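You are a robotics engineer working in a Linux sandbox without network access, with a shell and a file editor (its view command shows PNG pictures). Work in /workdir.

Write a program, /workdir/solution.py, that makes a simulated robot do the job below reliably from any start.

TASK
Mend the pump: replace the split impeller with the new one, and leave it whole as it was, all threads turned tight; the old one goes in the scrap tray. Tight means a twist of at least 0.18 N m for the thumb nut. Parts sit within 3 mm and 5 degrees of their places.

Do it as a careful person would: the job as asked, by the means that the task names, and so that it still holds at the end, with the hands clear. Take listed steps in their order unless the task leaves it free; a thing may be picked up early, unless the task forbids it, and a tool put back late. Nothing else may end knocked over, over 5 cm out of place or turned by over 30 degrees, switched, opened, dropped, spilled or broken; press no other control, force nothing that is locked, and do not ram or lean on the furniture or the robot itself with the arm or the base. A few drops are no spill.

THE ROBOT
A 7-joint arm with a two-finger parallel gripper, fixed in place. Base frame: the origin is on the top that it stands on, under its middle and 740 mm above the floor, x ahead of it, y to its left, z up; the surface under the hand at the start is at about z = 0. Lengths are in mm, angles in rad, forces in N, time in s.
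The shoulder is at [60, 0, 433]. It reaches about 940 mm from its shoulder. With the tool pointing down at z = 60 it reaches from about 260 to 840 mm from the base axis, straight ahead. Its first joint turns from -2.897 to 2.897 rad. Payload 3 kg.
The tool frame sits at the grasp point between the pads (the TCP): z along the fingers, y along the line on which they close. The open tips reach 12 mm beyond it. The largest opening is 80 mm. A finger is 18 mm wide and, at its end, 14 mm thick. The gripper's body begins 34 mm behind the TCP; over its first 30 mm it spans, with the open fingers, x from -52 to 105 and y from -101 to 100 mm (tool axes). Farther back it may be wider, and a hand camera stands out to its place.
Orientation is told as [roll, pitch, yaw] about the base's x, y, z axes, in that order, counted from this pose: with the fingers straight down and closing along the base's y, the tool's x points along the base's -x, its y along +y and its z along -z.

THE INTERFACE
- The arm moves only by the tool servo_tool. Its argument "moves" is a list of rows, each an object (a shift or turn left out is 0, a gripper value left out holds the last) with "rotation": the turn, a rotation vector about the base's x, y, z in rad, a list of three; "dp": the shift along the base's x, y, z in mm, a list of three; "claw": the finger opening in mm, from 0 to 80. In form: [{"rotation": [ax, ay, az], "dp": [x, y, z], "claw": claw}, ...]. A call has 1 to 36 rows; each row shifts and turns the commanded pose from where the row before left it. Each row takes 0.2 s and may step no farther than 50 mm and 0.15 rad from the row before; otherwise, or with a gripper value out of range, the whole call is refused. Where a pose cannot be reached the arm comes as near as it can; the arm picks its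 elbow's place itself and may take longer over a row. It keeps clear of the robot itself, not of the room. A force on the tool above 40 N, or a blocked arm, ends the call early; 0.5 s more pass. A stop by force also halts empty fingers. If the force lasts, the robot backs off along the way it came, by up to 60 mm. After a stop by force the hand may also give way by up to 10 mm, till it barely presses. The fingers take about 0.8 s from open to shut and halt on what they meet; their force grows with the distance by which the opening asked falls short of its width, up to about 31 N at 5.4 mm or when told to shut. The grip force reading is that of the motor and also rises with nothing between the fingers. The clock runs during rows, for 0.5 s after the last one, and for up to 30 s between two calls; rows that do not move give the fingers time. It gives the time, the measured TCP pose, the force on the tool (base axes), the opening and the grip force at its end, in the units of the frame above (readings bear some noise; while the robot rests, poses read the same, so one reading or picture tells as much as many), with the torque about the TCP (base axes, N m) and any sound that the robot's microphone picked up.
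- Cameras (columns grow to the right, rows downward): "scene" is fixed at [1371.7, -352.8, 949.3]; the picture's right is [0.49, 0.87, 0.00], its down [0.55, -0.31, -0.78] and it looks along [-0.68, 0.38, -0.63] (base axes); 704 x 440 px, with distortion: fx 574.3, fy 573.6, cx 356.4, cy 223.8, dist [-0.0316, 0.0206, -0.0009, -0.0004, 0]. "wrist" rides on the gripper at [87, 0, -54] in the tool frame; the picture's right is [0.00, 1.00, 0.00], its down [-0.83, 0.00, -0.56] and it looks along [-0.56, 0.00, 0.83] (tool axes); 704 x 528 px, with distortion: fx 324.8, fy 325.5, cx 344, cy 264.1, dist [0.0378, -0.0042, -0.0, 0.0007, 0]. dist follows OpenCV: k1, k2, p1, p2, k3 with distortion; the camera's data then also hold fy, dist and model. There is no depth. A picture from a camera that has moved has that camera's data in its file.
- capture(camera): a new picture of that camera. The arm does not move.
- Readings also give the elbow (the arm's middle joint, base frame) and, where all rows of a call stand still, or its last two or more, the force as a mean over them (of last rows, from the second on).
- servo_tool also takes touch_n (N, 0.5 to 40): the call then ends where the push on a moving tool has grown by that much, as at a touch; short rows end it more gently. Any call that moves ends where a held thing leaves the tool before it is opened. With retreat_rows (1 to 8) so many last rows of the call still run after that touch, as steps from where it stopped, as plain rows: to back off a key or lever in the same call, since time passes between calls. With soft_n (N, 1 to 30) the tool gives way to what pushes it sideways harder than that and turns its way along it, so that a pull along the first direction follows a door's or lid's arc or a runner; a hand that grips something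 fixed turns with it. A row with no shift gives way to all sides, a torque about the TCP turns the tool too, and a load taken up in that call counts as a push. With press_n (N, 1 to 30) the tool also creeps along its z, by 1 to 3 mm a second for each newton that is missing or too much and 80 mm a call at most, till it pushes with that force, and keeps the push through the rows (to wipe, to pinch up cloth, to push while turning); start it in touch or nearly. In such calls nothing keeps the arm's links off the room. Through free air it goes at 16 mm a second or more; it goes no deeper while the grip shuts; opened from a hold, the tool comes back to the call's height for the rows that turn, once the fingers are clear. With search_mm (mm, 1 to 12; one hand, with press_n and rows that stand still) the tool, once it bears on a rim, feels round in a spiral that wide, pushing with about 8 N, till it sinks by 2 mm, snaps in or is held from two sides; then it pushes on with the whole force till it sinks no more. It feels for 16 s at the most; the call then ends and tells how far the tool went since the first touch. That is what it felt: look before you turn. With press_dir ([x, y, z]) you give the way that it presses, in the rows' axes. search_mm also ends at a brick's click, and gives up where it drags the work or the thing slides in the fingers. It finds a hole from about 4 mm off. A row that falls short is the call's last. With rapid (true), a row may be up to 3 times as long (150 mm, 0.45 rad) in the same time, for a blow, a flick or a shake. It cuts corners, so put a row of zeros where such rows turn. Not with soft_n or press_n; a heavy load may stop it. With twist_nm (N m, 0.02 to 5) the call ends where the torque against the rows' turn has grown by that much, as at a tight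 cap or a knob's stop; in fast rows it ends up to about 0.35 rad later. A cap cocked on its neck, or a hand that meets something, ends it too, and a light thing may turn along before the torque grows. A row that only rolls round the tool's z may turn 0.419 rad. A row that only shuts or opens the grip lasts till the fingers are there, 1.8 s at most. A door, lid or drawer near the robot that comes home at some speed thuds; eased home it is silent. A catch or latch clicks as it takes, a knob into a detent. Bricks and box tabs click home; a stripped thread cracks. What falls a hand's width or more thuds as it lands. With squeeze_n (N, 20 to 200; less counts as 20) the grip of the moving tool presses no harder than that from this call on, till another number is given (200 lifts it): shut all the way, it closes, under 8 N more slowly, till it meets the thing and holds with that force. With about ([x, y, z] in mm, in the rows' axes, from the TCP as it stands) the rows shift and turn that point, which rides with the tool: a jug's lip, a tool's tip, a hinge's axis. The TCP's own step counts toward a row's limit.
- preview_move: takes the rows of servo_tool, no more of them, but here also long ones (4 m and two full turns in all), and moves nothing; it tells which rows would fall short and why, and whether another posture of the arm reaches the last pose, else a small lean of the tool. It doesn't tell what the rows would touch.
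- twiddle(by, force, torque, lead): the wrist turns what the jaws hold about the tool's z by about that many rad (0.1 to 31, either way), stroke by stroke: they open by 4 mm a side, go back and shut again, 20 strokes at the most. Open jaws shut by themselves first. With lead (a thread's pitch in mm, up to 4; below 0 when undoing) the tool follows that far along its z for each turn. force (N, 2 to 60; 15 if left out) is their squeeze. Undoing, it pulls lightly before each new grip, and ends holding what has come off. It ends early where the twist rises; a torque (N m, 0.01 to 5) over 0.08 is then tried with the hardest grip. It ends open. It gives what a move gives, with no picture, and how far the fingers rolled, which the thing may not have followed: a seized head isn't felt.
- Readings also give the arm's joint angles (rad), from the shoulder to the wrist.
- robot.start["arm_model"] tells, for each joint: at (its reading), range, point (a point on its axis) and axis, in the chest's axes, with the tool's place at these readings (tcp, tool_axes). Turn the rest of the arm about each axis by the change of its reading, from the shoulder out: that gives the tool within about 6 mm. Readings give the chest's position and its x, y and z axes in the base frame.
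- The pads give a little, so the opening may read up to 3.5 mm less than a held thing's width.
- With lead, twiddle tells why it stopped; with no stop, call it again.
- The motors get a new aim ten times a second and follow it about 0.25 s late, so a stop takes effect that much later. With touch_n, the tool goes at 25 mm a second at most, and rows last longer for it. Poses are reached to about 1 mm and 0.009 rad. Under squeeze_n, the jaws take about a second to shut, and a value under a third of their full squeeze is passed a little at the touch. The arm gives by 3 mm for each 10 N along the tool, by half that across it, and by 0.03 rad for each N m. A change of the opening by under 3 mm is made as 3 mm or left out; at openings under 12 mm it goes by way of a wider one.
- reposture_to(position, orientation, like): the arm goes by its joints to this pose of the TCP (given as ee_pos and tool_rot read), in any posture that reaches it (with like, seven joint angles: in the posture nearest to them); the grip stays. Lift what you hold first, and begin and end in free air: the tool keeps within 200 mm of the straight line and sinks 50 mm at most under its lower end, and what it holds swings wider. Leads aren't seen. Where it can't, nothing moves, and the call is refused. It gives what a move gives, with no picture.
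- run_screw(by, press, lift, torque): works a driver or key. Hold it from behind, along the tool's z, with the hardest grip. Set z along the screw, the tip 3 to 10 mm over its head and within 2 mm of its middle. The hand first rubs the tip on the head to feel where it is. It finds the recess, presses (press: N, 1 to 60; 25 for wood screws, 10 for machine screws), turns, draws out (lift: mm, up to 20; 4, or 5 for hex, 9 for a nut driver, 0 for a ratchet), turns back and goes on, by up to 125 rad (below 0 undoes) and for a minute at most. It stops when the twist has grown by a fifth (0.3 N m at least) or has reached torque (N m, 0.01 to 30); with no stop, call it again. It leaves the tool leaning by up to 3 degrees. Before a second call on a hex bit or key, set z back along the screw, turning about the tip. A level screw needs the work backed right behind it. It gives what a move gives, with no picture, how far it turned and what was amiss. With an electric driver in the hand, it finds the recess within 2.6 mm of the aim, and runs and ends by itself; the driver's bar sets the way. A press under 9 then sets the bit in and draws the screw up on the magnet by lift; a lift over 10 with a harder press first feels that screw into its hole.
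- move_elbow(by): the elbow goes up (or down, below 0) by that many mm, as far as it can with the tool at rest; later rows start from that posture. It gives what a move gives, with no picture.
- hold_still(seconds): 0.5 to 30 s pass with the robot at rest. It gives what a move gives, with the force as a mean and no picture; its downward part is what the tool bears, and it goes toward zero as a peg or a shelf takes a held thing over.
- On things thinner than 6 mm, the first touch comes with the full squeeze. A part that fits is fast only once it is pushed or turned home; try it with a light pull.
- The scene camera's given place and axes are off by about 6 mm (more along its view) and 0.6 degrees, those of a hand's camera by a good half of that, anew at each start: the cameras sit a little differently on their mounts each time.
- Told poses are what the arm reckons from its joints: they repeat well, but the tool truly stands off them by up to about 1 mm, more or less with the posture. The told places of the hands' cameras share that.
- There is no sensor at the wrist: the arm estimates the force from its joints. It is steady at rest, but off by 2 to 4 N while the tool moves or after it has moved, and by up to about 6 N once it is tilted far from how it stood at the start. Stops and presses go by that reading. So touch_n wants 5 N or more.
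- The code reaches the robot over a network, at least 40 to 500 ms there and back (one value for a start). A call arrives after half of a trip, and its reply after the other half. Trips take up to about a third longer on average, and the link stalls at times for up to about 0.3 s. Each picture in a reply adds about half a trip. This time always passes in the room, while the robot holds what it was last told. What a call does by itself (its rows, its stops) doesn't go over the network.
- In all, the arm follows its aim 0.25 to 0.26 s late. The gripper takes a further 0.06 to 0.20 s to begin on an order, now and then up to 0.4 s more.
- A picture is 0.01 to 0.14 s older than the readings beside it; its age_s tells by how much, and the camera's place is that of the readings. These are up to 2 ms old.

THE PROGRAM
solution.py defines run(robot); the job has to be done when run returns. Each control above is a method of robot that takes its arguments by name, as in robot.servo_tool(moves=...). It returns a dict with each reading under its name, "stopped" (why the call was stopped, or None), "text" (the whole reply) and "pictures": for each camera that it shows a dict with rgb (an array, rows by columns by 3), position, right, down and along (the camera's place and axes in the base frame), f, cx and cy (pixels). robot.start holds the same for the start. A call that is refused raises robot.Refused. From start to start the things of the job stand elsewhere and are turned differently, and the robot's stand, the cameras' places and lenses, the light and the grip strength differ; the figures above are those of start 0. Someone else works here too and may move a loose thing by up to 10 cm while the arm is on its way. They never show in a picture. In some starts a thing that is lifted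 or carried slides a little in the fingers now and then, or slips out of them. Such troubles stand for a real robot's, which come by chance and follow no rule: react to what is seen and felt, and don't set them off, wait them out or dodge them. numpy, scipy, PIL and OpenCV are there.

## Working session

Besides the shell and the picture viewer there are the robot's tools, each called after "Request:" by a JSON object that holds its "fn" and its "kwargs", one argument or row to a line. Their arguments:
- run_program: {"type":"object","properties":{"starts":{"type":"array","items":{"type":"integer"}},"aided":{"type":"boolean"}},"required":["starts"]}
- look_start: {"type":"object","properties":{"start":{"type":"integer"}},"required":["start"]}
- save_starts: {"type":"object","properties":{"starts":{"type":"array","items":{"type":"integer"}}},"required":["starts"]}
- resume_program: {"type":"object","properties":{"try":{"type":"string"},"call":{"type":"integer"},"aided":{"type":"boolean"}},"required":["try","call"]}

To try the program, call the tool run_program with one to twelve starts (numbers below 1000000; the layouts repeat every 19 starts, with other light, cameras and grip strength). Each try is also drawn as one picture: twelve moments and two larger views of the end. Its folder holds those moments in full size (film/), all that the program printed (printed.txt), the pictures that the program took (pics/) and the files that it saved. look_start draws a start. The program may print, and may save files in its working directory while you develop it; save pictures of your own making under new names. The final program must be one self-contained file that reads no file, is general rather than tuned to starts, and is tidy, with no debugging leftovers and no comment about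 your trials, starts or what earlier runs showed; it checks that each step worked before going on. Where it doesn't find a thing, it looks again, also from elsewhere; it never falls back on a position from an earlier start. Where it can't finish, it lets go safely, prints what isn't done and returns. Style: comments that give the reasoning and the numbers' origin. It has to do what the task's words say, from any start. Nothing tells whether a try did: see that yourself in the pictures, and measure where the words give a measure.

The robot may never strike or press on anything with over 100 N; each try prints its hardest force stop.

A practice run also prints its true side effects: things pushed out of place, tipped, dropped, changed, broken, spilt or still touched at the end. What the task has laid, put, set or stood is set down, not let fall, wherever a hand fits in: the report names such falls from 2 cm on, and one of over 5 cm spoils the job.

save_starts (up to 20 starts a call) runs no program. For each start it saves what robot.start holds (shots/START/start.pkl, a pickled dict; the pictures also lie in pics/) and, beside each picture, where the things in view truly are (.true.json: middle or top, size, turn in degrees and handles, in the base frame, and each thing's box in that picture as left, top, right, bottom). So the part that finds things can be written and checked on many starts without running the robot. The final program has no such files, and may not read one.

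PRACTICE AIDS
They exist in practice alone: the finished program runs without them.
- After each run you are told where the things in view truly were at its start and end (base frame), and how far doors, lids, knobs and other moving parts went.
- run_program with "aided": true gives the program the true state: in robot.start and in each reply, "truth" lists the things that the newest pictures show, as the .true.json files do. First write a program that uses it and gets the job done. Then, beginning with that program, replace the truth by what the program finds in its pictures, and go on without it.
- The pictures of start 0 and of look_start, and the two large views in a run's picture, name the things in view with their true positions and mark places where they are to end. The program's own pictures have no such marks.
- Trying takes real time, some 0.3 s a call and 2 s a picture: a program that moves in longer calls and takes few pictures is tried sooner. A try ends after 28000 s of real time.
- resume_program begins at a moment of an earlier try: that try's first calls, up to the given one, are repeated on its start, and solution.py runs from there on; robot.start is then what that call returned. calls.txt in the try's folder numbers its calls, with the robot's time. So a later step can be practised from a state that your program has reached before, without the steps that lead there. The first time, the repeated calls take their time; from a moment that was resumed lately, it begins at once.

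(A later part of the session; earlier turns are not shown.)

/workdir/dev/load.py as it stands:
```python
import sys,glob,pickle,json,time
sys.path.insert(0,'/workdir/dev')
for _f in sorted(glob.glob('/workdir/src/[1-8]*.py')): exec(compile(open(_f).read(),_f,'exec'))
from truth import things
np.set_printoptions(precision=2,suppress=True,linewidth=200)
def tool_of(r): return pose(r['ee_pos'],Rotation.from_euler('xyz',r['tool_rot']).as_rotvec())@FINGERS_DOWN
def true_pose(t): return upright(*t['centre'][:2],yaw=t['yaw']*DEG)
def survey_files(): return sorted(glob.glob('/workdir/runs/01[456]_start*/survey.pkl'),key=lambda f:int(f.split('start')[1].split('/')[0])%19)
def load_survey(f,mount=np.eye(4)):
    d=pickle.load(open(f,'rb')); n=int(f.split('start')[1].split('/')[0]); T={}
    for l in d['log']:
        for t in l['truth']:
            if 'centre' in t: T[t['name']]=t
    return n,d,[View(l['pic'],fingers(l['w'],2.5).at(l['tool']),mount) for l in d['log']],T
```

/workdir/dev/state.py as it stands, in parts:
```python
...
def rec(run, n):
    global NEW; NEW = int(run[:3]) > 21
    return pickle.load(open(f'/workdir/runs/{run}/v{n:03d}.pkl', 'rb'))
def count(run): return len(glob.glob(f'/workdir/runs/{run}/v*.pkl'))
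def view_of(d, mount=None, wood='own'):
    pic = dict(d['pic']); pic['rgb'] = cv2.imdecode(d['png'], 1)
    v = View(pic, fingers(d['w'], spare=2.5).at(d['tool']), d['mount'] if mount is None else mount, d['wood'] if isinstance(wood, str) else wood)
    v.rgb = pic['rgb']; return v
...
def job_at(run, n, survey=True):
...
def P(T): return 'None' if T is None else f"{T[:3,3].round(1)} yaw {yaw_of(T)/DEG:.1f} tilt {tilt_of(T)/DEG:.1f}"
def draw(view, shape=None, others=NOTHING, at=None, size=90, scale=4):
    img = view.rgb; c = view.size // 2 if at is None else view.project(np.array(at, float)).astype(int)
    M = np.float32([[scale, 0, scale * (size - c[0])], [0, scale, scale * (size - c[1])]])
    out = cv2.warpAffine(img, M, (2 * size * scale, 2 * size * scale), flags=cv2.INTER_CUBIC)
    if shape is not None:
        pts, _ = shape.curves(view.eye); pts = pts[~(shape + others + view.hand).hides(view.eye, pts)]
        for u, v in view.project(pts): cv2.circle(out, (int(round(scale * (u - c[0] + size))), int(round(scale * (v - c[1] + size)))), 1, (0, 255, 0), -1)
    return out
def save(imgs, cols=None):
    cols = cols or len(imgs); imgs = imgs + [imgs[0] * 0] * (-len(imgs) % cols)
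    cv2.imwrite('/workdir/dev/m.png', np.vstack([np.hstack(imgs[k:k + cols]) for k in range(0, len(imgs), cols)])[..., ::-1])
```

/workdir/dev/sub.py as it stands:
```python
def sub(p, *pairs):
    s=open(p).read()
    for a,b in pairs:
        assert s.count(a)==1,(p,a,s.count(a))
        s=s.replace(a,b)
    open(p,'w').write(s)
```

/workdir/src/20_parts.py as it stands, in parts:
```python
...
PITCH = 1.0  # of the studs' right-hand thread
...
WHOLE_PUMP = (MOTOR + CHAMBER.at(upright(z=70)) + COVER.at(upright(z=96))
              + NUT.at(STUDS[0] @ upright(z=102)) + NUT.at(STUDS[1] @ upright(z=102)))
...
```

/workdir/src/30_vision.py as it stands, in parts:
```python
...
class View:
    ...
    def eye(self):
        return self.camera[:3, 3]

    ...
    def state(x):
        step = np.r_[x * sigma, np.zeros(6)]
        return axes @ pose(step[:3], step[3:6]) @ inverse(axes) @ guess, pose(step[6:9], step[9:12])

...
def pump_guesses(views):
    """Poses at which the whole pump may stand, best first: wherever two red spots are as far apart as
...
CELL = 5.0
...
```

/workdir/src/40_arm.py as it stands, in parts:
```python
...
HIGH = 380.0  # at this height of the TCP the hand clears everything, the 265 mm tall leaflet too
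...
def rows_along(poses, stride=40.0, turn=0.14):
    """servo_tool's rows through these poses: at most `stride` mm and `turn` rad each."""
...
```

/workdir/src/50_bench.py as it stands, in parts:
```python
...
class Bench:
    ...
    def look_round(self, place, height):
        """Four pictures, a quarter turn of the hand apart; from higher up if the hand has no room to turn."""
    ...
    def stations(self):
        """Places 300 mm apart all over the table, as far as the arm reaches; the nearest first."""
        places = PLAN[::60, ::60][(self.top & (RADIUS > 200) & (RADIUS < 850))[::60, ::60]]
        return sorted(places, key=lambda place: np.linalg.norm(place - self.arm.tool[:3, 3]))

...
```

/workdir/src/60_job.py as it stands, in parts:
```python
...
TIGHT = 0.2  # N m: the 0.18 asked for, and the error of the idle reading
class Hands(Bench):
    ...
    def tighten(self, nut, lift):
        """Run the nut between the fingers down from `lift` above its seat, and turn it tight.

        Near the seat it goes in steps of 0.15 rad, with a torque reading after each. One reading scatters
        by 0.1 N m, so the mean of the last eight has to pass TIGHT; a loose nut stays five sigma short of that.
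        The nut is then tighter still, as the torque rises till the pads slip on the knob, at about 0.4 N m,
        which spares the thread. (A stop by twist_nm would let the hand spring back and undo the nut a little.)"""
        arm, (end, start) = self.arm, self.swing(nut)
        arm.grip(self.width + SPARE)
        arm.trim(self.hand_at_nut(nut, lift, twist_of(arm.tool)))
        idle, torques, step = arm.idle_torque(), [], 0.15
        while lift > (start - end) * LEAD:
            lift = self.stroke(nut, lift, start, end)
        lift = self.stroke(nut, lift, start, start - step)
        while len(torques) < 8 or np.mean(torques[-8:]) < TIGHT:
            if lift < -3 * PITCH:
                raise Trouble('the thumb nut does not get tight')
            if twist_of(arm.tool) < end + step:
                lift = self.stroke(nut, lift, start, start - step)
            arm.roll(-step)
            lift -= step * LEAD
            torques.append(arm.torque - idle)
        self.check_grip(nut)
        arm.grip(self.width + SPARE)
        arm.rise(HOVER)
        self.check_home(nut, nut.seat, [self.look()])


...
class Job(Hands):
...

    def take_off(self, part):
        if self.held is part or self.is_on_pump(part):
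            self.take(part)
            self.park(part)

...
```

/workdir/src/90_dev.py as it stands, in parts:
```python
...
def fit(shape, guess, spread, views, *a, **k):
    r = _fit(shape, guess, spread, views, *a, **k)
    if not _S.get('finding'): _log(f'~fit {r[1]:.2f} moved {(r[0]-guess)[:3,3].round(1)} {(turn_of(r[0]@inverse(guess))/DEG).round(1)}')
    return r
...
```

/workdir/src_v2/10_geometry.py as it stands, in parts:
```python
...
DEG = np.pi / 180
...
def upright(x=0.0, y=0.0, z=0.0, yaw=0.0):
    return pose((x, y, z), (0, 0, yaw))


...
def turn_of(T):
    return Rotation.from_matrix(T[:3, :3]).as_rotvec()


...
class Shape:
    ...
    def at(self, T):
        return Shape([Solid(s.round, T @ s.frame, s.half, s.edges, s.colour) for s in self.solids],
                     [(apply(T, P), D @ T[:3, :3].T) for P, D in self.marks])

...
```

```bash
cd /workdir; python3 - <<'E'
exec(open('dev/sub.py').read())
sub('src/60_job.py',
('''        Near the seat it goes in steps of 0.15 rad, with a torque reading after each. One reading scatters
        by 0.1 N m, so the mean of the last eight has to pass TIGHT; a loose nut stays five sigma short of that.
        The nut is then tighter still, as the torque rises till the pads slip on the knob, at about 0.4 N m,
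        which spares the thread. (A stop by twist_nm would let the hand spring back and undo the nut a little.)"""''',
'''        Near the seat it goes in steps of 0.15 rad, with a torque reading after each: for a quarter turn past
        the seat at least, and till the mean of the last eight passes TIGHT (one alone scatters by 0.1 N m).
        From the seat on, the torque rises by 0.4 N m a rad till the pads slip on the knob, at about 0.4 N m,
        which spares the thread. (A stop by twist_nm would let the hand spring back and undo the nut a little.)"""'''),
("while len(torques) < 8 or np.mean","while lift > -PITCH / 4 or np.mean"))
import numpy as np
r=np.random.default_rng(0); N=200000; K=60
k=np.arange(1,K+1); contact=r.normal(14,2.5,N)[:,None]
true=np.clip((k-contact)*0.15*0.4,0,0.36)
read=true+r.standard_t(8,N)[:,None]*0.05+r.normal(0,1,(N,K))*r.uniform(.05,.11,N)[:,None]
c=np.c_[np.zeros(N),read.cumsum(1)]; w=8
m=(c[:,w:]-c[:,:-w])/w; ok=m>=0.2; ok[:,:26-w]=False; n=np.where(ok.any(1),ok.argmax(1)+w,K); fin=true[np.arange(N),n-1]
print('P(<0.18)',(fin<0.18).mean(),'never',(~ok.any(1)).mean(),'steps',np.percentile(n,[50,95]))
E
sed -i 's/^DROPS = .*/DROPS = 3/' src/90_dev.py; sed -i '/# DEV$/d' src/50_bench.py; grep -n DEV src/[1-8]*.py; ./build.sh; sed -n '/def routes/,/def look(/p' src/50_bench.py; cat > dev/a5.py <<'E'
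exec(open('/workdir/dev/state.py').read())
# dry run of travel between all stations in some layouts
for run in ('026_start46','026_start48','026_start42','026_start41'):
    job=job_at(run,9); job.arm.opening=31
    def follow(*legs,stride=40):
        P_=np.array([T[:3,3] for l in legs for T in l]); inside=ndimage.distance_transform_edt(job.top)*CELL
        c=np.rint((P_[:,1::-1]+950)/5).astype(int); job.lo=min(job.lo,inside[tuple(c.T)].min()); job.arm.tool=legs[-1][-1]; job.n=max(job.n,len(legs))
        rows=rows_along([legs[0][0]]+[T for l in legs for T in l],stride)
    job.arm.follow=follow; job.look=lambda *a:None; out=[]
    for place in job.stations():
        job.lo=999; job.n=0; t=time.time()
        try: job.look_round(place,HIGH); out.append(f'{job.arm.tool[:2,3].round()} in {job.lo:.0f} legs {job.n} {time.time()-t:.1f}s')
        except Trouble as e: out.append(f'{place[:2]} {e}')
    print(run,*out,sep='\n   ')
E
python3 dev/a5.py
```

```text
P(<0.18) 0.0 never 0.00214 steps [26. 27.]
1645 solution.py
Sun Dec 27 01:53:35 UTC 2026
    def routes(self, start, goal):
        """Ways up, across and down, the lowest first. The hand turns as it goes, or else only out in the open."""
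        for height in np.arange(np.clip(max(start[2, 3], goal[2, 3]), 100, 400), 420, 20):
            ends = [raised(T, height - T[2, 3]) for T in (start, goal)]
            yield [start, *ends, goal]
            stops = [tool_at(*self.station(T[:3, 3]), *stance(T)[2:]) for T in ends]
            if max(map(gap, ends, stops)) > 20:
                yield [start, ends[0], *stops, ends[1], goal]

    def travel(self, goal):
        """Go to the goal by the first route that leaves 8 mm of extra room all the way, even if the load
        slides down by 7 mm. Across, hand and load stay above anything loose (a cotton reel is 56 mm
        tall), wherever it has been moved to. A load goes at 100 mm/s: should it slip out, it lands near by."""
        start, points, load = self.arm.tool, self.obstacles(), self.load() + self.load().at(upright(z=7))
        rated = []
        for route in self.routes(start, goal):
            legs = list(map(between, route, route[1:]))
            room = min(clearance(T, self.arm.opening, points, load) for T in sum(legs[1:-1], [route[1]]))
            rated.append((room, legs))
            if room > 8:
                break
        room, legs = max(rated, key=lambda route: route[0])
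        if room < min(CRAMPED, clearance(start, self.arm.opening, points)):
            raise Trouble('there is no free way for the hand')
        self.arm.follow(*legs, stride=20 if self.held else 40)

    def look(self, hiding=NOTHING):
026_start46
   [550. 250.] in 370 legs 3 0.4s
   [550. -50.] in 160 legs 3 0.3s
   [300. 265.] in 160 legs 3 0.3s
   [745. 220.] in 195 legs 3 0.3s
   [550. 470.] in 150 legs 3 0.3s
   [775. -50.] in 150 legs 3 0.3s
   [250. 470.] in 150 legs 3 0.4s
   [-35. 375.] in 150 legs 3 0.3s
   [-35. 470.] in 150 legs 3 0.2s
026_start48
   [550. 250.] in 320 legs 3 0.4s
   [550. -50.] in 210 legs 3 0.3s
   [300. 265.] in 210 legs 3 0.3s
   [745. 220.] in 195 legs 3 0.3s
   [550. 420.] in 150 legs 3 0.3s
   [775. -50.] in 150 legs 3 0.3s
   [250. 420.] in 150 legs 3 0.4s
   [-30. 375.] in 150 legs 3 0.2s
   [-30. 420.] in 150 legs 3 0.2s
026_start42
   [250. 550.] in 329 legs 3 0.4s
   [-50. 550.] in 171 legs 3 0.3s
   [300. 265.] in 171 legs 3 0.3s
   [-50. 375.] in 191 legs 3 0.3s
   [540. 535.] in 209 legs 3 0.3s
   [-350.  250.] there is no free way for the hand
026_start41
   [250. 550.] in 333 legs 3 0.4s
   [-50. 550.] in 217 legs 3 0.3s
   [295. 280.] in 156 legs 3 0.3s
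   [-50. 375.] in 156 legs 3 0.2s
   [540. 535.] in 157 legs 3 0.3s
   [-265.  465.] in 152 legs 3 0.3s
   [-350.  250.] there is no free way for the hand
```

Request:
{"fn": "run_program", "kwargs": {
  "starts": [54,55,56,57,58,59,60,61,62,63,64,65],
  "aided": true
}}

```text
start 54: the program ran to its end; ended at 1344 s after 636 calls; force stops 0; side effects: none; picture: runs/027_start54/film.png
truly, at the start (base frame, mm): new impeller middle [655.0, 200.0, 11.0], turned -121.0 degrees; pump chamber middle [557.0, 95.0, 83.0], turned 0.0 degrees; inlet cover middle [550.0, 95.0, 106.0], turned 0.0 degrees; thumb nut middle [578.0, 123.0, 118.0], turned 0.0 degrees; thumb nut middle [522.0, 66.0, 118.0], turned 0.0 degrees; scrap tray top [800.0, 155.0, 4.0], turned 0.0 degrees; green cotton reel middle [370.0, -235.0, 28.0], turned -3.0 degrees; purple cotton reel middle [730.0, -155.0, 28.0], turned -1.0 degrees
truly, at the end (base frame, mm): pump chamber middle [558.0, 95.0, 83.0], turned 0.0 degrees; inlet cover middle [551.0, 95.0, 106.0], turned 0.0 degrees; thumb nut middle [578.0, 123.0, 118.0], turned 168.0 degrees; thumb nut middle [553.0, -44.0, 12.0], turned -147.0 degrees; split impeller middle [801.0, 155.0, 15.0], turned -1.0 degrees; scrap tray top [800.0, 155.0, 4.0], turned 0.0 degrees; purple cotton reel middle [730.0, -155.0, 28.0], turned -1.0 degrees; green cotton reel middle [370.0, -235.0, 28.0], turned -3.0 degrees; scrap tray middle [800.0, 155.0, 15.0], turned 0.0 degrees
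TEST DROP thumb nut [573.  88. 172.]
! carry test drop
TEST DROP pump chamber [455. -45.  92.]
! carry test drop
! carry the arm did not get where it was sent (stopped in row 8: the held thing lef
TEST DROP thumb nut [551. -44.  84.]
! carry test drop
! carry the arm did not get where it was sent (stopped in row 10: the held thing le
! reach the fingers did not get round the thumb nut
! carry the thumb nut cannot be made out in the hand
! reach the fingers did not get round the thumb nut
! set_down the thumb nut is not where it was put
! carry the arm did not get where it was sent (stopped in row 1: the held thing lef
! set_down the thumb nut is not where it was put
! set_down the thumb nut is not where it was put
! set_down the thumb nut is not where it was put
! set_down the thumb nut is not where it was put
! set_down the thumb nut is not where it was put
Stopped, because the thumb nut is not where it was put. Not done: fit the thumb nut; see that the pump is whole

start 55: the program ran to its end; ended at 61 s after 25 calls; force stops 0; side effects: none; picture: runs/027_start55/film.png
truly, at the start (base frame, mm): new impeller middle [266.0, 586.0, 11.0], turned 76.0 degrees; pump chamber middle [155.0, 457.0, 83.0], turned 90.0 degrees; inlet cover middle [155.0, 450.0, 106.0], turned 90.0 degrees; thumb nut middle [127.0, 478.0, 118.0], turned 90.0 degrees; thumb nut middle [183.0, 422.0, 118.0], turned 90.0 degrees; scrap tray top [95.0, 700.0, 4.0], turned 90.0 degrees; green cotton reel middle [485.0, 270.0, 28.0], turned 87.0 degrees; purple cotton reel middle [405.0, 630.0, 28.0], turned 89.0 degrees
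truly, at the end (base frame, mm): new impeller middle [266.0, 586.0, 11.0], turned 76.0 degrees; pump chamber middle [155.0, 457.0, 83.0], turned 90.0 degrees; inlet cover middle [155.0, 450.0, 106.0], turned 90.0 degrees; thumb nut middle [127.0, 478.0, 118.0], turned 90.0 degrees; thumb nut middle [183.0, 422.0, 118.0], turned 90.0 degrees; split impeller middle [155.0, 450.0, 84.0], turned 90.0 degrees; scrap tray top [95.0, 700.0, 4.0], turned 90.0 degrees; pump leaflet middle [-75.0, 547.0, 133.0], turned 91.0 degrees; scrap tray middle [95.0, 700.0, 15.0], turned 90.0 degrees; purple cotton reel middle [405.0, 630.0, 28.0], turned 89.0 degrees
! survey the pump does not look as it should
Stopped, because the pump does not look as it should. Not done: find the pump, the new impeller and the tray; take off the thumb nut; take off the thumb nut; take off the inlet cover; take off the pump chamber; put the split impeller in the tray; fit the new impeller; fit the pump chamber; fit the inlet cover; fit the thumb nut; fit the thumb nut; see that the pump is whole

start 56: the program ran to its end; ended at 1119 s after 377 calls; force stops 0; side effects: none; picture: runs/027_start56/film.png
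truly, at the start (base frame, mm): new impeller middle [642.0, 43.0, 11.0], turned 16.0 degrees; pump chamber middle [457.0, 145.0, 83.0], turned 0.0 degrees; inlet cover middle [450.0, 145.0, 106.0], turned 0.0 degrees; thumb nut middle [478.0, 173.0, 118.0], turned 0.0 degrees; thumb nut middle [422.0, 117.0, 118.0], turned 0.0 degrees; scrap tray top [610.0, 216.0, 4.0], turned -57.0 degrees; pump leaflet middle [536.0, 468.0, 133.0], turned 0.0 degrees
truly, at the end (base frame, mm): new impeller middle [642.0, 43.0, 11.0], turned 16.0 degrees; pump chamber middle [178.0, 382.0, 13.0], turned 60.0 degrees; inlet cover middle [370.0, 265.0, 11.0], turned 40.0 degrees; thumb nut middle [296.0, 236.0, 16.0], turned -118.0 degrees; thumb nut middle [446.0, 286.0, 16.0], turned 124.0 degrees; split impeller middle [610.0, 213.0, 15.0], turned 41.0 degrees; scrap tray top [610.0, 216.0, 4.0], turned -57.0 degrees; purple cotton reel middle [630.0, -105.0, 28.0], turned -1.0 degrees; scrap tray middle [610.0, 216.0, 15.0], turned -57.0 degrees
! choose_grasp there is no room to take the new impeller
! choose_grasp there is no room to take the new impeller
! choose_grasp there is no room to take the new impeller
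! choose_grasp there is no room to take the new impeller
! choose_grasp there is no room to take the new impeller
! choose_grasp there is no room to take the new impeller
! choose_grasp there is no room to take the new impeller
! choose_grasp there is no room to take the new impeller
! choose_grasp there is no room to take the new impeller
! choose_grasp there is no room to take the new impeller
! choose_grasp there is no room to take the new impeller
! choose_grasp there is no room to take the new impeller
Stopped, because there is no room to take the new impeller. Not done: fit the new impeller; fit the pump chamber; fit the inlet cover; fit the thumb nut; fit the thumb nut; see that the pump is whole

start 57: the program ran to its end; ended at 615 s after 246 calls; force stops 0; side effects: drain worn was dropped, not set down; picture: runs/027_start57/film.png
truly, at the start (base frame, mm): new impeller middle [421.0, 57.0, 11.0], turned 112.0 degrees; pump chamber middle [557.0, 145.0, 83.0], turned 0.0 degrees; inlet cover middle [550.0, 145.0, 106.0], turned 0.0 degrees; thumb nut middle [578.0, 173.0, 118.0], turned 0.0 degrees; thumb nut middle [522.0, 116.0, 118.0], turned 0.0 degrees; scrap tray top [694.0, 194.0, 4.0], turned 112.0 degrees; green cotton reel middle [370.0, -185.0, 28.0], turned -3.0 degrees; scrap tray middle [694.0, 194.0, 15.0], turned 112.0 degrees; purple cotton reel middle [730.0, -105.0, 28.0], turned -1.0 degrees
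truly, at the end (base frame, mm): new impeller middle [421.0, 57.0, 11.0], turned 112.0 degrees; pump chamber middle [516.0, 15.0, 13.0], turned 0.0 degrees; inlet cover middle [650.0, 5.0, 11.0], turned 0.0 degrees; thumb nut middle [568.0, -53.0, 16.0], turned -176.0 degrees; thumb nut middle [385.0, 155.0, 16.0], turned -157.0 degrees; split impeller middle [607.0, 161.0, 21.0], turned 4.0 degrees; scrap tray top [694.0, 194.0, 4.0], turned 112.0 degrees
TEST DROP thumb nut [550.   5. 100.]
! carry test drop
TEST DROP split impeller [608. 164. 158.]
! carry test drop
! search the split impeller cannot be found
Stopped, because the split impeller cannot be found. Not done: put the split impeller in the tray; fit the new impeller; fit the pump chamber; fit the inlet cover; fit the thumb nut; fit the thumb nut; see that the pump is whole

start 58: the program ran to its end; ended at 802 s after 393 calls; force stops 0; side effects: none; picture: runs/027_start58/film.png
truly, at the start (base frame, mm): new impeller middle [161.0, 731.0, 11.0], turned 164.0 degrees; pump chamber middle [195.0, 593.0, 83.0], turned -90.0 degrees; inlet cover middle [195.0, 600.0, 106.0], turned -90.0 degrees; thumb nut middle [223.0, 572.0, 118.0], turned -90.0 degrees; thumb nut middle [167.0, 628.0, 118.0], turned -90.0 degrees; scrap tray top [216.0, 437.0, 4.0], turned 94.0 degrees; purple cotton reel middle [-55.0, 420.0, 28.0], turned -91.0 degrees; scrap tray middle [216.0, 437.0, 15.0], turned 94.0 degrees
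truly, at the end (base frame, mm): new impeller middle [195.0, 600.0, 84.0], turned 91.0 degrees; pump chamber middle [195.0, 594.0, 83.0], turned -90.0 degrees; inlet cover middle [196.0, 600.0, 106.0], turned -90.0 degrees; thumb nut middle [223.0, 572.0, 118.0], turned -16.0 degrees; thumb nut middle [167.0, 628.0, 118.0], turned 179.0 degrees; split impeller middle [219.0, 438.0, 15.0], turned -40.0 degrees; scrap tray top [216.0, 437.0, 4.0], turned 94.0 degrees; pump leaflet middle [433.0, 708.0, 133.0], turned -84.0 degrees; scrap tray middle [216.0, 437.0, 15.0], turned 94.0 degrees; purple cotton reel middle [-55.0, 420.0, 28.0], turned -91.0 degrees
TEST DROP inlet cover [ 18. 557. 160.]
! carry test drop
TEST DROP pump chamber [117. 453. 162.]
! carry test drop
TEST DROP split impeller [219. 438.  99.]
! carry test drop
The pump is mended.

start 59: the program ran to its end; ended at 1144 s after 467 calls; force stops 0; side effects: drain nut1 is still touched; picture: runs/027_start59/film.png
truly, at the start (base frame, mm): new impeller middle [543.0, 120.0, 11.0], turned -51.0 degrees; pump chamber middle [457.0, 245.0, 83.0], turned 0.0 degrees; inlet cover middle [450.0, 245.0, 106.0], turned 0.0 degrees; thumb nut middle [478.0, 273.0, 118.0], turned 0.0 degrees; thumb nut middle [422.0, 217.0, 118.0], turned 0.0 degrees; split impeller middle [450.0, 245.0, 84.0], turned 0.0 degrees; scrap tray top [703.0, 223.0, 4.0], turned 164.0 degrees; pump leaflet middle [489.0, 534.0, 133.0], turned 6.0 degrees; scrap tray middle [703.0, 223.0, 15.0], turned 164.0 degrees
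truly, at the end (base frame, mm): pump chamber middle [457.0, 246.0, 83.0], turned 0.0 degrees; inlet cover middle [450.0, 246.0, 106.0], turned 0.0 degrees; thumb nut middle [478.0, 273.0, 118.0], turned -121.0 degrees; thumb nut middle [446.0, 105.0, 291.0], turned -67.0 degrees; split impeller middle [703.0, 225.0, 15.0], turned -20.0 degrees; scrap tray top [703.0, 223.0, 4.0], turned 164.0 degrees; purple cotton reel middle [630.0, -5.0, 28.0], turned -1.0 degrees; scrap tray middle [703.0, 223.0, 15.0], turned 164.0 degrees
TEST DROP thumb nut [424. 216. 173.]
! carry test drop
TEST DROP new impeller [551. 116.  66.]
! carry test drop
TEST DROP new impeller [471. 218. 124.]
! carry test drop
! reach the fingers did not get round the new impeller
! reach the fingers did not get round the new impeller
! carry the thumb nut cannot be made out in the hand
! carry the thumb nut cannot be made out in the hand
! carry the thumb nut cannot be made out in the hand
! carry the thumb nut cannot be made out in the hand
! carry the thumb nut cannot be made out in the hand
! carry the thumb nut cannot be made out in the hand
! carry the thumb nut cannot be made out in the hand
! carry the thumb nut cannot be made out in the hand
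! carry the thumb nut cannot be made out in the hand
! carry the thumb nut cannot be made out in the hand
! carry the thumb nut cannot be made out in the hand
! carry the thumb nut cannot be made out in the hand
Stopped, because the thumb nut cannot be made out in the hand. Not done: fit the thumb nut; see that the pump is whole
! carry the thumb nut cannot be made out in the hand
Not done: put down the last part, because the thumb nut cannot be made out in the hand

start 60: the program ran to its end; ended at 964 s after 444 calls; force stops 0; side effects: none; picture: runs/027_start60/film.png
truly, at the start (base frame, mm): new impeller middle [82.0, 553.0, 11.0], turned -170.0 degrees; pump chamber middle [150.0, 496.0, 83.0], turned 45.0 degrees; inlet cover middle [145.0, 491.0, 106.0], turned 45.0 degrees; thumb nut middle [145.0, 531.0, 118.0], turned 45.0 degrees; thumb nut middle [145.0, 451.0, 118.0], turned 45.0 degrees; scrap tray top [221.0, 657.0, 4.0], turned 91.0 degrees; purple cotton reel middle [449.0, 442.0, 28.0], turned 44.0 degrees; green cotton reel middle [251.0, 131.0, 28.0], turned 42.0 degrees
truly, at the end (base frame, mm): new impeller middle [145.0, 492.0, 84.0], turned 165.0 degrees; pump chamber middle [150.0, 497.0, 83.0], turned 45.0 degrees; inlet cover middle [145.0, 492.0, 106.0], turned 45.0 degrees; thumb nut middle [145.0, 531.0, 118.0], turned -141.0 degrees; thumb nut middle [145.0, 451.0, 118.0], turned 129.0 degrees; split impeller middle [224.0, 660.0, 15.0], turned 40.0 degrees; scrap tray top [221.0, 657.0, 4.0], turned 91.0 degrees; scrap tray middle [221.0, 657.0, 15.0], turned 91.0 degrees; pump leaflet middle [-9.0, 741.0, 133.0], turned 53.0 degrees; purple cotton reel middle [449.0, 442.0, 28.0], turned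 44.0 degrees
TEST DROP new impeller [106. 607. 166.]
! carry test drop
TEST DROP pump chamber [285. 305. 148.]
! carry test drop
TEST DROP thumb nut [ 31. 375. 126.]
! carry test drop
The pump is mended.

start 61: the program ran to its end; ended at 798 s after 401 calls; force stops 0; side effects: none; picture: runs/027_start61/film.png
truly, at the start (base frame, mm): new impeller middle [255.0, 562.0, 11.0], turned -81.0 degrees; pump chamber middle [185.0, 461.0, 83.0], turned 45.0 degrees; inlet cover middle [180.0, 456.0, 106.0], turned 45.0 degrees; thumb nut middle [180.0, 496.0, 118.0], turned 45.0 degrees; thumb nut middle [180.0, 416.0, 118.0], turned 45.0 degrees; scrap tray top [373.0, 506.0, 4.0], turned 91.0 degrees; purple cotton reel middle [484.0, 407.0, 28.0], turned 44.0 degrees; green cotton reel middle [286.0, 96.0, 28.0], turned 42.0 degrees; scrap tray middle [373.0, 506.0, 15.0], turned 91.0 degrees
truly, at the end (base frame, mm): new impeller middle [180.0, 456.0, 84.0], turned -75.0 degrees; pump chamber middle [185.0, 461.0, 83.0], turned 45.0 degrees; inlet cover middle [180.0, 457.0, 106.0], turned 45.0 degrees; thumb nut middle [180.0, 496.0, 118.0], turned -73.0 degrees; thumb nut middle [180.0, 416.0, 118.0], turned -130.0 degrees; split impeller middle [373.0, 505.0, 15.0], turned 20.0 degrees; scrap tray top [373.0, 506.0, 4.0], turned 91.0 degrees; pump leaflet middle [75.0, 655.0, 133.0], turned 60.0 degrees; scrap tray middle [373.0, 506.0, 15.0], turned 91.0 degrees; purple cotton reel middle [484.0, 407.0, 28.0], turned 44.0 degrees
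TEST DROP inlet cover [203. 327. 162.]
! carry test drop
TEST DROP pump chamber [-56. 375. 119.]
! carry test drop
The pump is mended.

start 62: the program ran to its end; ended at 1058 s after 305 calls; force stops 0; side effects: none; picture: runs/027_start62/film.png
truly, at the start (base frame, mm): new impeller middle [456.0, 304.0, 11.0], turned -102.0 degrees; pump chamber middle [362.0, 426.0, 83.0], turned 45.0 degrees; inlet cover middle [357.0, 421.0, 106.0], turned 45.0 degrees; thumb nut middle [357.0, 461.0, 118.0], turned 45.0 degrees; thumb nut middle [357.0, 381.0, 118.0], turned 45.0 degrees; scrap tray top [619.0, 549.0, 4.0], turned -124.0 degrees; pump leaflet middle [139.0, 503.0, 133.0], turned 57.0 degrees
truly, at the end (base frame, mm): new impeller middle [357.0, 420.0, 84.0], turned -134.0 degrees; pump chamber middle [428.0, 366.0, 13.0], turned 82.0 degrees; inlet cover middle [449.0, 200.0, 11.0], turned 20.0 degrees; thumb nut middle [520.0, 385.0, 16.0], turned -71.0 degrees; thumb nut middle [360.0, 245.0, 16.0], turned -93.0 degrees; split impeller middle [598.0, 545.0, 15.0], turned -20.0 degrees; scrap tray top [619.0, 549.0, 4.0], turned -124.0 degrees; purple cotton reel middle [661.0, 371.0, 28.0], turned 44.0 degrees; pump leaflet middle [139.0, 503.0, 133.0], turned 57.0 degrees; scrap tray middle [619.0, 549.0, 15.0], turned -124.0 degrees; green cotton reel middle [463.0, 60.0, 28.0], turned 42.0 degrees
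TEST DROP inlet cover [450. 200. 126.]
! carry test drop
TEST DROP pump chamber [473. 346. 162.]
! carry test drop
! choose_grasp there is no room to take the pump chamber
! choose_grasp there is no room to take the pump chamber
! choose_grasp there is no room to take the pump chamber
! choose_grasp there is no room to take the pump chamber
! choose_grasp there is no room to take the pump chamber
! choose_grasp there is no room to take the pump chamber
! choose_grasp there is no room to take the pump chamber
! choose_grasp there is no room to take the pump chamber
! choose_grasp there is no room to take the pump chamber
! choose_grasp there is no room to take the pump chamber
! choose_grasp there is no room to take the pump chamber
! choose_grasp there is no room to take the pump chamber
Stopped, because there is no room to take the pump chamber. Not done: fit the pump chamber; fit the inlet cover; fit the thumb nut; fit the thumb nut; see that the pump is whole

start 63: the program ran to its end; ended at 925 s after 321 calls; force stops 0; side effects: drain worn was dropped, not set down; picture: runs/027_start63/film.png
truly, at the start (base frame, mm): new impeller middle [787.0, 40.0, 11.0], turned 151.0 degrees; pump chamber middle [557.0, 145.0, 83.0], turned 0.0 degrees; inlet cover middle [550.0, 145.0, 106.0], turned 0.0 degrees; thumb nut middle [578.0, 173.0, 118.0], turned 0.0 degrees; thumb nut middle [522.0, 116.0, 118.0], turned 0.0 degrees; scrap tray top [719.0, 212.0, 4.0], turned 110.0 degrees; green cotton reel middle [370.0, -185.0, 28.0], turned -3.0 degrees
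truly, at the end (base frame, mm): new impeller middle [550.0, 145.0, 84.0], turned 59.0 degrees; pump chamber middle [607.0, -36.0, 24.0], turned 125.0 degrees; inlet cover middle [386.0, 145.0, 11.0], turned -59.0 degrees; thumb nut middle [681.0, 238.0, 16.0], turned -180.0 degrees; thumb nut middle [611.0, -94.0, 16.0], turned -110.0 degrees; split impeller middle [745.0, 173.0, 17.0], turned 112.0 degrees; scrap tray top [720.0, 211.0, 4.0], turned 111.0 degrees; green cotton reel middle [370.0, -185.0, 28.0], turned -3.0 degrees; purple cotton reel middle [730.0, -105.0, 28.0], turned -1.0 degrees
TEST DROP thumb nut [576. 156. 172.]
! carry test drop
TEST DROP pump chamber [496.  77. 163.]
! carry test drop
TEST DROP split impeller [717. 213. 180.]
! carry test drop
! reach the arm did not get where it was sent (out of reach)
! choose_grasp there is no room to take the pump chamber
! choose_grasp there is no room to take the pump chamber
! choose_grasp there is no room to take the pump chamber
! choose_grasp there is no room to take the pump chamber
! choose_grasp there is no room to take the pump chamber
! choose_grasp there is no room to take the pump chamber
! choose_grasp there is no room to take the pump chamber
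! choose_grasp there is no room to take the pump chamber
! choose_grasp there is no room to take the pump chamber
! choose_grasp there is no room to take the pump chamber
! choose_grasp there is no room to take the pump chamber
Stopped, because there is no room to take the pump chamber. Not done: fit the pump chamber; fit the inlet cover; fit the thumb nut; fit the thumb nut; see that the pump is whole

start 64: the program ran to its end; ended at 1208 s after 581 calls; force stops 0; side effects: none; picture: runs/027_start64/film.png
truly, at the start (base frame, mm): new impeller middle [636.0, 106.0, 11.0], turned 77.0 degrees; pump chamber middle [507.0, 245.0, 83.0], turned 0.0 degrees; inlet cover middle [500.0, 245.0, 106.0], turned 0.0 degrees; thumb nut middle [528.0, 273.0, 118.0], turned 0.0 degrees; thumb nut middle [472.0, 217.0, 118.0], turned 0.0 degrees; scrap tray top [798.0, 188.0, 4.0], turned 29.0 degrees; green cotton reel middle [320.0, -85.0, 28.0], turned -3.0 degrees; purple cotton reel middle [680.0, -5.0, 28.0], turned -1.0 degrees
truly, at the end (base frame, mm): new impeller middle [500.0, 245.0, 84.0], turned 120.0 degrees; pump chamber middle [507.0, 245.0, 83.0], turned 0.0 degrees; inlet cover middle [500.0, 245.0, 107.0], turned 0.0 degrees; thumb nut middle [672.0, 108.0, 16.0], turned -167.0 degrees; thumb nut middle [335.0, 246.0, 16.0], turned -158.0 degrees; split impeller middle [799.0, 189.0, 15.0], turned -20.0 degrees; scrap tray top [798.0, 188.0, 4.0], turned 29.0 degrees; purple cotton reel middle [680.0, -5.0, 28.0], turned -1.0 degrees; scrap tray middle [798.0, 188.0, 15.0], turned 29.0 degrees; green cotton reel middle [320.0, -85.0, 28.0], turned -3.0 degrees
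TEST DROP pump chamber [543. 101. 163.]
! carry test drop
TEST DROP pump chamber [516. 134.  76.]
! carry test drop
! reach the fingers did not get round the thumb nut
! set_down the thumb nut is not where it was put
! set_down the thumb nut is not where it was put
! set_down the thumb nut is not where it was put
! carry the thumb nut cannot be made out in the hand
! set_down the thumb nut is not where it was put
! set_down the thumb nut is not where it was put
! set_down the thumb nut is not where it was put
TEST DROP thumb nut [504. 118.  48.]
! carry test drop
! set_down the thumb nut is not where it was put
! carry the arm did not get where it was sent (stopped in row 16: the held thing le
! carry the arm did not get where it was sent (stopped in row 15: the held thing le
Stopped, because the arm did not get where it was sent (stopped in row 15: the held thing left the tool; the commanded pose is now the measured one). Not done: fit the thumb nut; fit the thumb nut; see that the pump is whole

start 65: the program ran to its end; ended at 845 s after 423 calls; force stops 0; side effects: stand reel1 was pushed out of place; picture: runs/027_start65/film.png
truly, at the start (base frame, mm): new impeller middle [482.0, 300.0, 11.0], turned 132.0 degrees; pump chamber middle [507.0, 195.0, 83.0], turned 0.0 degrees; inlet cover middle [500.0, 195.0, 106.0], turned 0.0 degrees; thumb nut middle [528.0, 223.0, 118.0], turned 0.0 degrees; thumb nut middle [472.0, 167.0, 118.0], turned 0.0 degrees; scrap tray top [683.0, 250.0, 4.0], turned -99.0 degrees; green cotton reel middle [320.0, -135.0, 28.0], turned -3.0 degrees; purple cotton reel middle [680.0, -55.0, 28.0], turned -1.0 degrees
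truly, at the end (base frame, mm): new impeller middle [500.0, 195.0, 84.0], turned 119.0 degrees; pump chamber middle [506.0, 195.0, 83.0], turned 0.0 degrees; inlet cover middle [500.0, 195.0, 106.0], turned 0.0 degrees; thumb nut middle [528.0, 223.0, 118.0], turned -97.0 degrees; thumb nut middle [472.0, 167.0, 118.0], turned -161.0 degrees; split impeller middle [686.0, 253.0, 15.0], turned 1.0 degrees; scrap tray top [683.0, 250.0, 4.0], turned -99.0 degrees; pump leaflet middle [429.0, 446.0, 133.0], turned 2.0 degrees; scrap tray middle [683.0, 250.0, 15.0], turned -99.0 degrees
TEST DROP thumb nut [335. 195. 154.]
! carry test drop
TEST DROP pump chamber [517. 172. 163.]
! carry test drop
TEST DROP new impeller [490. 286. 160.]
! carry test drop
The pump is mended.
```

```bash
cd /workdir; cat runs/027_start55/log.txt | cut -c1-170 | grep -v "^ *>"; cat > dev/a1.py <<'E'
exec(open('/workdir/dev/state.py').read())
ims=[cv2.resize(view_of(rec('027_start55',n)).rgb,None,fx=.5,fy=.5,interpolation=cv2.INTER_AREA) for n in range(1,count('027_start55')+1)]
save(ims,4)
E
python3 dev/a1.py
```

```text
survey() call 0 t 0
  LOOK 1 (call 2) T: thumb nut [127.0, 478.0] z [102.0, 134.0] yaw 90.0 tilt 0
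  LOOK 2 (call 4) T: thumb nut [127.0, 478.0] z [102.0, 134.0] yaw 90.0 tilt 0
  LOOK 3 (call 6) T: thumb nut [127.0, 478.0] z [102.0, 134.0] yaw 90.0 tilt 0
  LOOK 4 (call 8) T: thumb nut [127.0, 478.0] z [102.0, 134.0] yaw 90.0 tilt 0
    ~fit 0.53 moved [ 6.2 -0.9  0.2] [0.3 0.2 0.3]
  calibrate(([146.6 453.8   0. ] yaw 89.5 tilt 0.0)) -> False
    ~fit 0.50 moved [ 0.7  4.7 -0.1] [ 0.2 -0.2 -0.5]
  calibrate(([150.4 443.3   0. ] yaw 90.2 tilt 0.0)) -> False
    ~fit 0.50 moved [ 5.3 -0.2  0.2] [0.3 0.2 0.3]
  calibrate(([146.6 453.8   0. ] yaw -90.5 tilt 0.0)) -> False
    ~fit 0.48 moved [-4.1  2.1  0. ] [-0.   0.2  0. ]
  calibrate(([162.  446.2   0. ] yaw 89.7 tilt 0.0)) -> False
  LOOK 5 (call 10) T: thumb nut [183.0, 422.0] z [102.0, 134.0] yaw 90.0 tilt 0
  LOOK 6 (call 12) T: thumb nut [183.0, 422.0] z [102.0, 134.0] yaw 90.0 tilt 0
  LOOK 7 (call 14) T: thumb nut [183.0, 422.0] z [102.0, 134.0] yaw 90.0 tilt 0
  LOOK 8 (call 16) T: thumb nut [183.0, 422.0] z [102.0, 134.0] yaw 90.0 tilt 0
    ~fit 0.57 moved [-0.3 -4.  -0.1] [ 0.1  0.5 -0.4]
  calibrate(([161.  457.1   0. ] yaw 89.9 tilt 0.0)) -> True
  LOOK 9 (call 18) T: thumb nut [127.0, 478.0] z [102.0, 134.0] yaw 90.0 tilt 0
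  LOOK 10 (call 20) T: thumb nut [127.0, 478.0] z [102.0, 134.0] yaw 90.0 tilt 0
  LOOK 11 (call 22) T: thumb nut [127.0, 478.0] z [102.0, 134.0] yaw 90.0 tilt 0
  LOOK 12 (call 24) T: thumb nut [183.0, 422.0] z [102.0, 134.0] yaw 90.0 tilt 0
    ~fit 0.46 moved [-0.5 -0.4 -0. ] [-0.1  0.2 -0.1]
    ~fit 0.44 moved [-0.5 -0.6 -0. ] [-0.1  0.1 -0.1]
  calibrate(([160.7 453.1  -0.1] yaw 89.5 tilt 0.5,[160.7 453.1  -0.1] yaw -90.5 tilt 0.5)) -> False
  !! TROUBLE the pump does not look as it should
leave() call 24 t 58.1
cpu 6.739826711999999
```

View /workdir/dev/m.png

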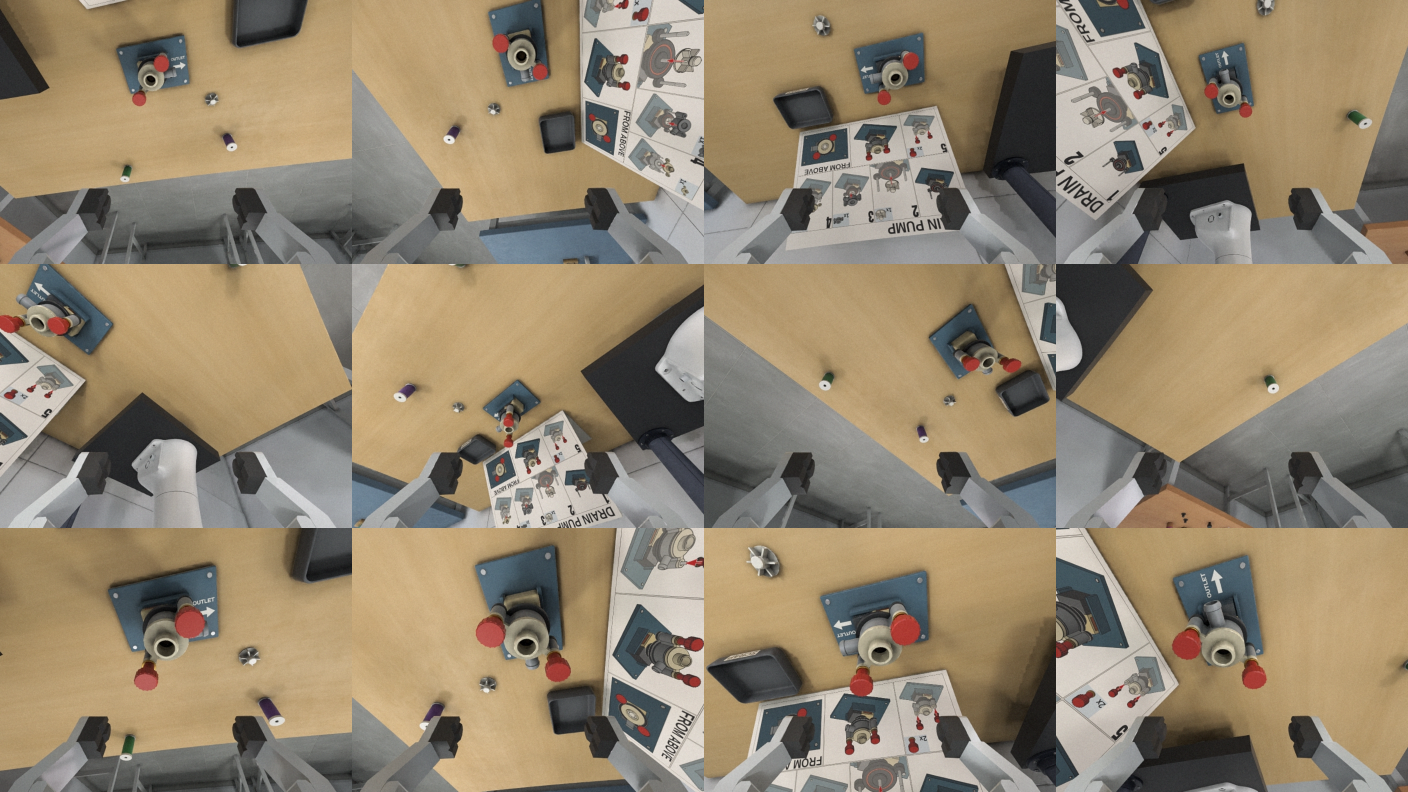

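```bash
cd /workdir; cat > dev/a6.py <<'E'
exec(open('/workdir/dev/state.py').read())
run='027_start55'; MS=(2,2,4,.005,.005,.005); S=(6,6,.7,.002,.002,.08)
def V(ns): return [view_of(rec(run,n),np.eye(4)) for n in ns]
def rep(name,T,f,m): print(name,P(T),round(f,2),m[:3,3].round(1),(turn_of(m)/DEG).round(2))
true=upright(155,450,0,90*DEG)
v=V([1,2,3,4]); print([(round(s,2),P(T)) for s,T in pump_guesses(v)[:5]])
for g in (true,pump_guesses(v)[0][1]):
  for R in ((10,10,8,8,6,6,4,4,3,2),(14,14,12,12,10,10,10,8,8,8,6,6,6,4,4,3,2),(20,20,16,16,14,14,12,12,10,10,10,8,8,8,6,6,6,4,4,3,2)):
    rep('far',*fit(WHOLE_PUMP,g,S,v,reaches=R,mount_spread=MS))
v=V([1,2,3,4,9,10,11,12])
T,f,m=fit(WHOLE_PUMP,true,S,v,reaches=(20,20,16,16,14,14,12,12,10,10,10,8,8,8,6,6,6,4,4,3,2,1.5),mount_spread=MS); rep('all',T,f,m)
ims=[draw(x,WHOLE_PUMP.at(true),at=(155,450,70),size=80,scale=2) for x in v[:4]]
for x in v: x.camera=x.camera@m
ims+=[draw(x,WHOLE_PUMP.at(T),at=(155,450,70),size=80,scale=2) for x in v]
save(ims,4)
for d in sorted(glob.glob('/workdir/runs/02[2467]_start*')):
    r=d.split('/')[-1]; m=rec(r,min(count(r),13))['mount']
    fs=[l.split()[1] for l in open(d+'/log.txt').read().split('take_off')[0].split('\n') if '~fit' in l]
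    print(r,m[:3,3].round(1),(turn_of(m)/DEG).round(2),fs[:6])
E
python3 dev/a6.py
```

```text
[(np.float64(0.48), '[146.6 453.8   0. ] yaw 89.5 tilt 0.0'), (np.float64(0.45), '[150.4 443.3   0. ] yaw 90.2 tilt 0.0'), (np.float64(0.44), '[146.6 453.8   0. ] yaw -90.5 tilt 0.0'), (np.float64(0.44), '[162.  446.2   0. ] yaw 89.7 tilt 0.0'), (np.float64(0.43), '[158.2 458.    0. ] yaw 89.7 tilt 0.0')]
far [154.4 451.2   0.1] yaw 89.7 tilt 0.1 0.85 [-0.1 -3.7 -3.1] [0.38 0.35 0.28]
far [154.4 451.2   0.1] yaw 89.7 tilt 0.2 0.85 [-0.1 -3.7 -3.1] [0.38 0.35 0.29]
far [154.4 451.2   0.1] yaw 89.7 tilt 0.2 0.85 [-0.1 -3.7 -3.1] [0.38 0.35 0.29]
far [152.8 452.9   0.2] yaw 89.8 tilt 0.4 0.53 [-0.4 -4.2 -2.3] [0.1  0.23 0.17]
far [154.4 451.2   0.1] yaw 89.7 tilt 0.1 0.85 [-0.1 -3.7 -3.1] [0.38 0.34 0.3 ]
far [154.4 451.2   0.1] yaw 89.7 tilt 0.1 0.85 [-0.1 -3.7 -3.1] [0.38 0.34 0.3 ]
all [155.1 450.2   0.2] yaw 90.5 tilt 0.2 0.78 [-1.6 -3.2 -4.2] [ 0.41  0.8  -0.33]
022_start3 [0.1 0.4 1.2] [-0.11  0.1  -0.18] ['0.83', '0.83', '0.77', '0.97']
022_start4 [-2.   0.7 -4.8] [ 0.2   0.34 -0.3 ] ['0.87', '0.86', '0.79', '0.93']
022_start5 [ 1.3 -4.1 -2.1] [ 0.16 -0.   -0.27] ['0.47', '0.85', '0.85', '0.77', '0.88']
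022_start6 [-4.2 -2.4  4.8] [-0.29  0.28 -0.03] ['0.84', '0.83', '0.76', '0.96']
024_start13 [ 2.6 -1.7  3.5] [-0.33  0.13  0.46] ['0.85', '0.87', '0.82', '0.90']
024_start14 [ -2.4   0.8 -10.1] [-0.17 -0.11  0.13] ['0.86', '0.87', '0.80', '0.88']
024_start15 [-2.4 -2.4  4.4] [ 0.06  0.44 -0.07] ['0.82', '0.80', '0.74', '0.90']
024_start16 [-0.4 -0.2  0.2] [-0.33  0.1   0.27] ['0.86', '0.86', '0.78', '0.96']
024_start17 [  0.   -0.9 -14. ] [ 0.02 -0.03  0.08] ['0.84', '0.84', '0.78', '0.89']
024_start18 [3.1 5.1 2.5] [ 0.19 -0.07  0.4 ] ['0.84', '0.84', '0.77', '0.93']
024_start23 [0.  1.8 1.6] [-0.23 -0.27 -0.46] ['0.84', '0.84', '0.76', '0.92']
024_start25 [ 1.7  1.3 -4.6] [ 0.31  0.06 -0.24] ['0.87', '0.86', '0.79', '0.94']
024_start38 [-1.4  0.6 -6.4] [ 0.04 -0.27  0.07] ['0.86', '0.85', '0.78', '0.96']
024_start39 [ 1.4 -0.1 -2.3] [-0.11 -0.95  1.  ] ['0.84', '0.80', '0.74', '0.91']
024_start7 [-0.   1.3 -0.8] [ 0.08 -0.13  0.21] ['0.80', '0.79', '0.72', '0.95']
024_start8 [-1.5  1.8  2.7] [ 0.29 -0.15  0.24] ['0.83', '0.82', '0.74', '0.89']
026_start40 [ 0.3 -1.2  2.8] [-0.04  0.48 -0.25] ['0.84', '0.82', '0.75', '0.92']
026_start41 [-0.5  1.7  2. ] [ 0.06  0.35 -0.26] ['0.85', '0.86', '0.78', '0.97']
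026_start42 [ 1.  -2.8 -2.4] [-0.37  0.09  0.14] ['0.84', '0.84', '0.77', '0.92']
026_start43 [ 0.7  1.6 -2.6] [ 0.06 -0.4  -0.32] ['0.85', '0.84', '0.77', '0.89']
026_start45 [-1.2 -0.7 -6.1] [ 0.03  0.09 -0.03] ['0.80', '0.79', '0.72', '0.94']
026_start46 [-2.8  1.7 -6.8] [-0.1   0.26 -0.11] ['0.83', '0.82', '0.75', '0.91']
026_start47 [ 0.6 -1.7 -1. ] [-0.14  0.06 -0.26] ['0.85', '0.85', '0.78', '0.88']
026_start48 [ 2.3 -2.6 -1.4] [-0.39  0.1  -0.44] ['0.78', '0.77', '0.72', '0.88']
026_start49 [2.8 1.2 2.2] [-0.11 -0.14 -0.04] ['0.86', '0.85', '0.79', '0.90']
026_start50 [-2.4  2.4  4.2] [0.36 0.2  0.13] ['0.85', '0.84', '0.79', '0.90']
026_start52 [-1.1 -0.4 -0.1] [0.11 0.44 0.1 ] ['0.77', '0.75', '0.70', '0.87']
026_start53 [ 1.7 -1.4 -2. ] [-0.2   0.29 -0.12] ['0.85', '0.85', '0.80', '0.90']
027_start54 [ 2.7  5.7 -1.4] [-0.23  0.31 -0.23] ['0.49', '0.40', '0.85', '0.84', '0.76', '0.93']
027_start55 [-8.4  0.8  2. ] [0.89 0.83 0.85] ['0.53', '0.50', '0.50', '0.48', '0.57', '0.46']
027_start56 [-0.2 -1.7  3.3] [-0.11  0.01  0.28] ['0.80', '0.78', '0.72', '0.90']
027_start57 [-1.   1.9 -5.5] [ 0.   -0.22 -0.08] ['0.84', '0.83', '0.76', '0.95']
027_start58 [-1.8 -0.5 -6.2] [-0.18  0.25 -0.19] ['0.86', '0.86', '0.79', '0.94']
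027_start59 [ 1.5 -1.   3.7] [-0.2   0.54  0.13] ['0.85', '0.84', '0.79', '0.93']
027_start60 [4.7 0.5 0.9] [-0.08  0.12  0.15] ['0.85', '0.85', '0.77', '0.97']
027_start61 [ 4.   0.1 -1.4] [-0.2  -0.04  0.46] ['0.84', '0.83', '0.76', '0.91']
027_start62 [-1.  -0.8 -4.7] [ 0.04 -0.08  0.26] ['0.85', '0.84', '0.77', '0.89']
027_start63 [-0.4  2.6 -0.8] [-0.12 -0.01 -0.23] ['0.83', '0.80', '0.73', '0.96']
027_start64 [-1.2 -3.1 -7.1] [-0.27  0.07  0.07] ['0.84', '0.85', '0.78', '0.91']
027_start65 [-0.1  1.8  2.2] [ 0.01  0.25 -0.29] ['0.85', '0.85', '0.78', '0.93']
```

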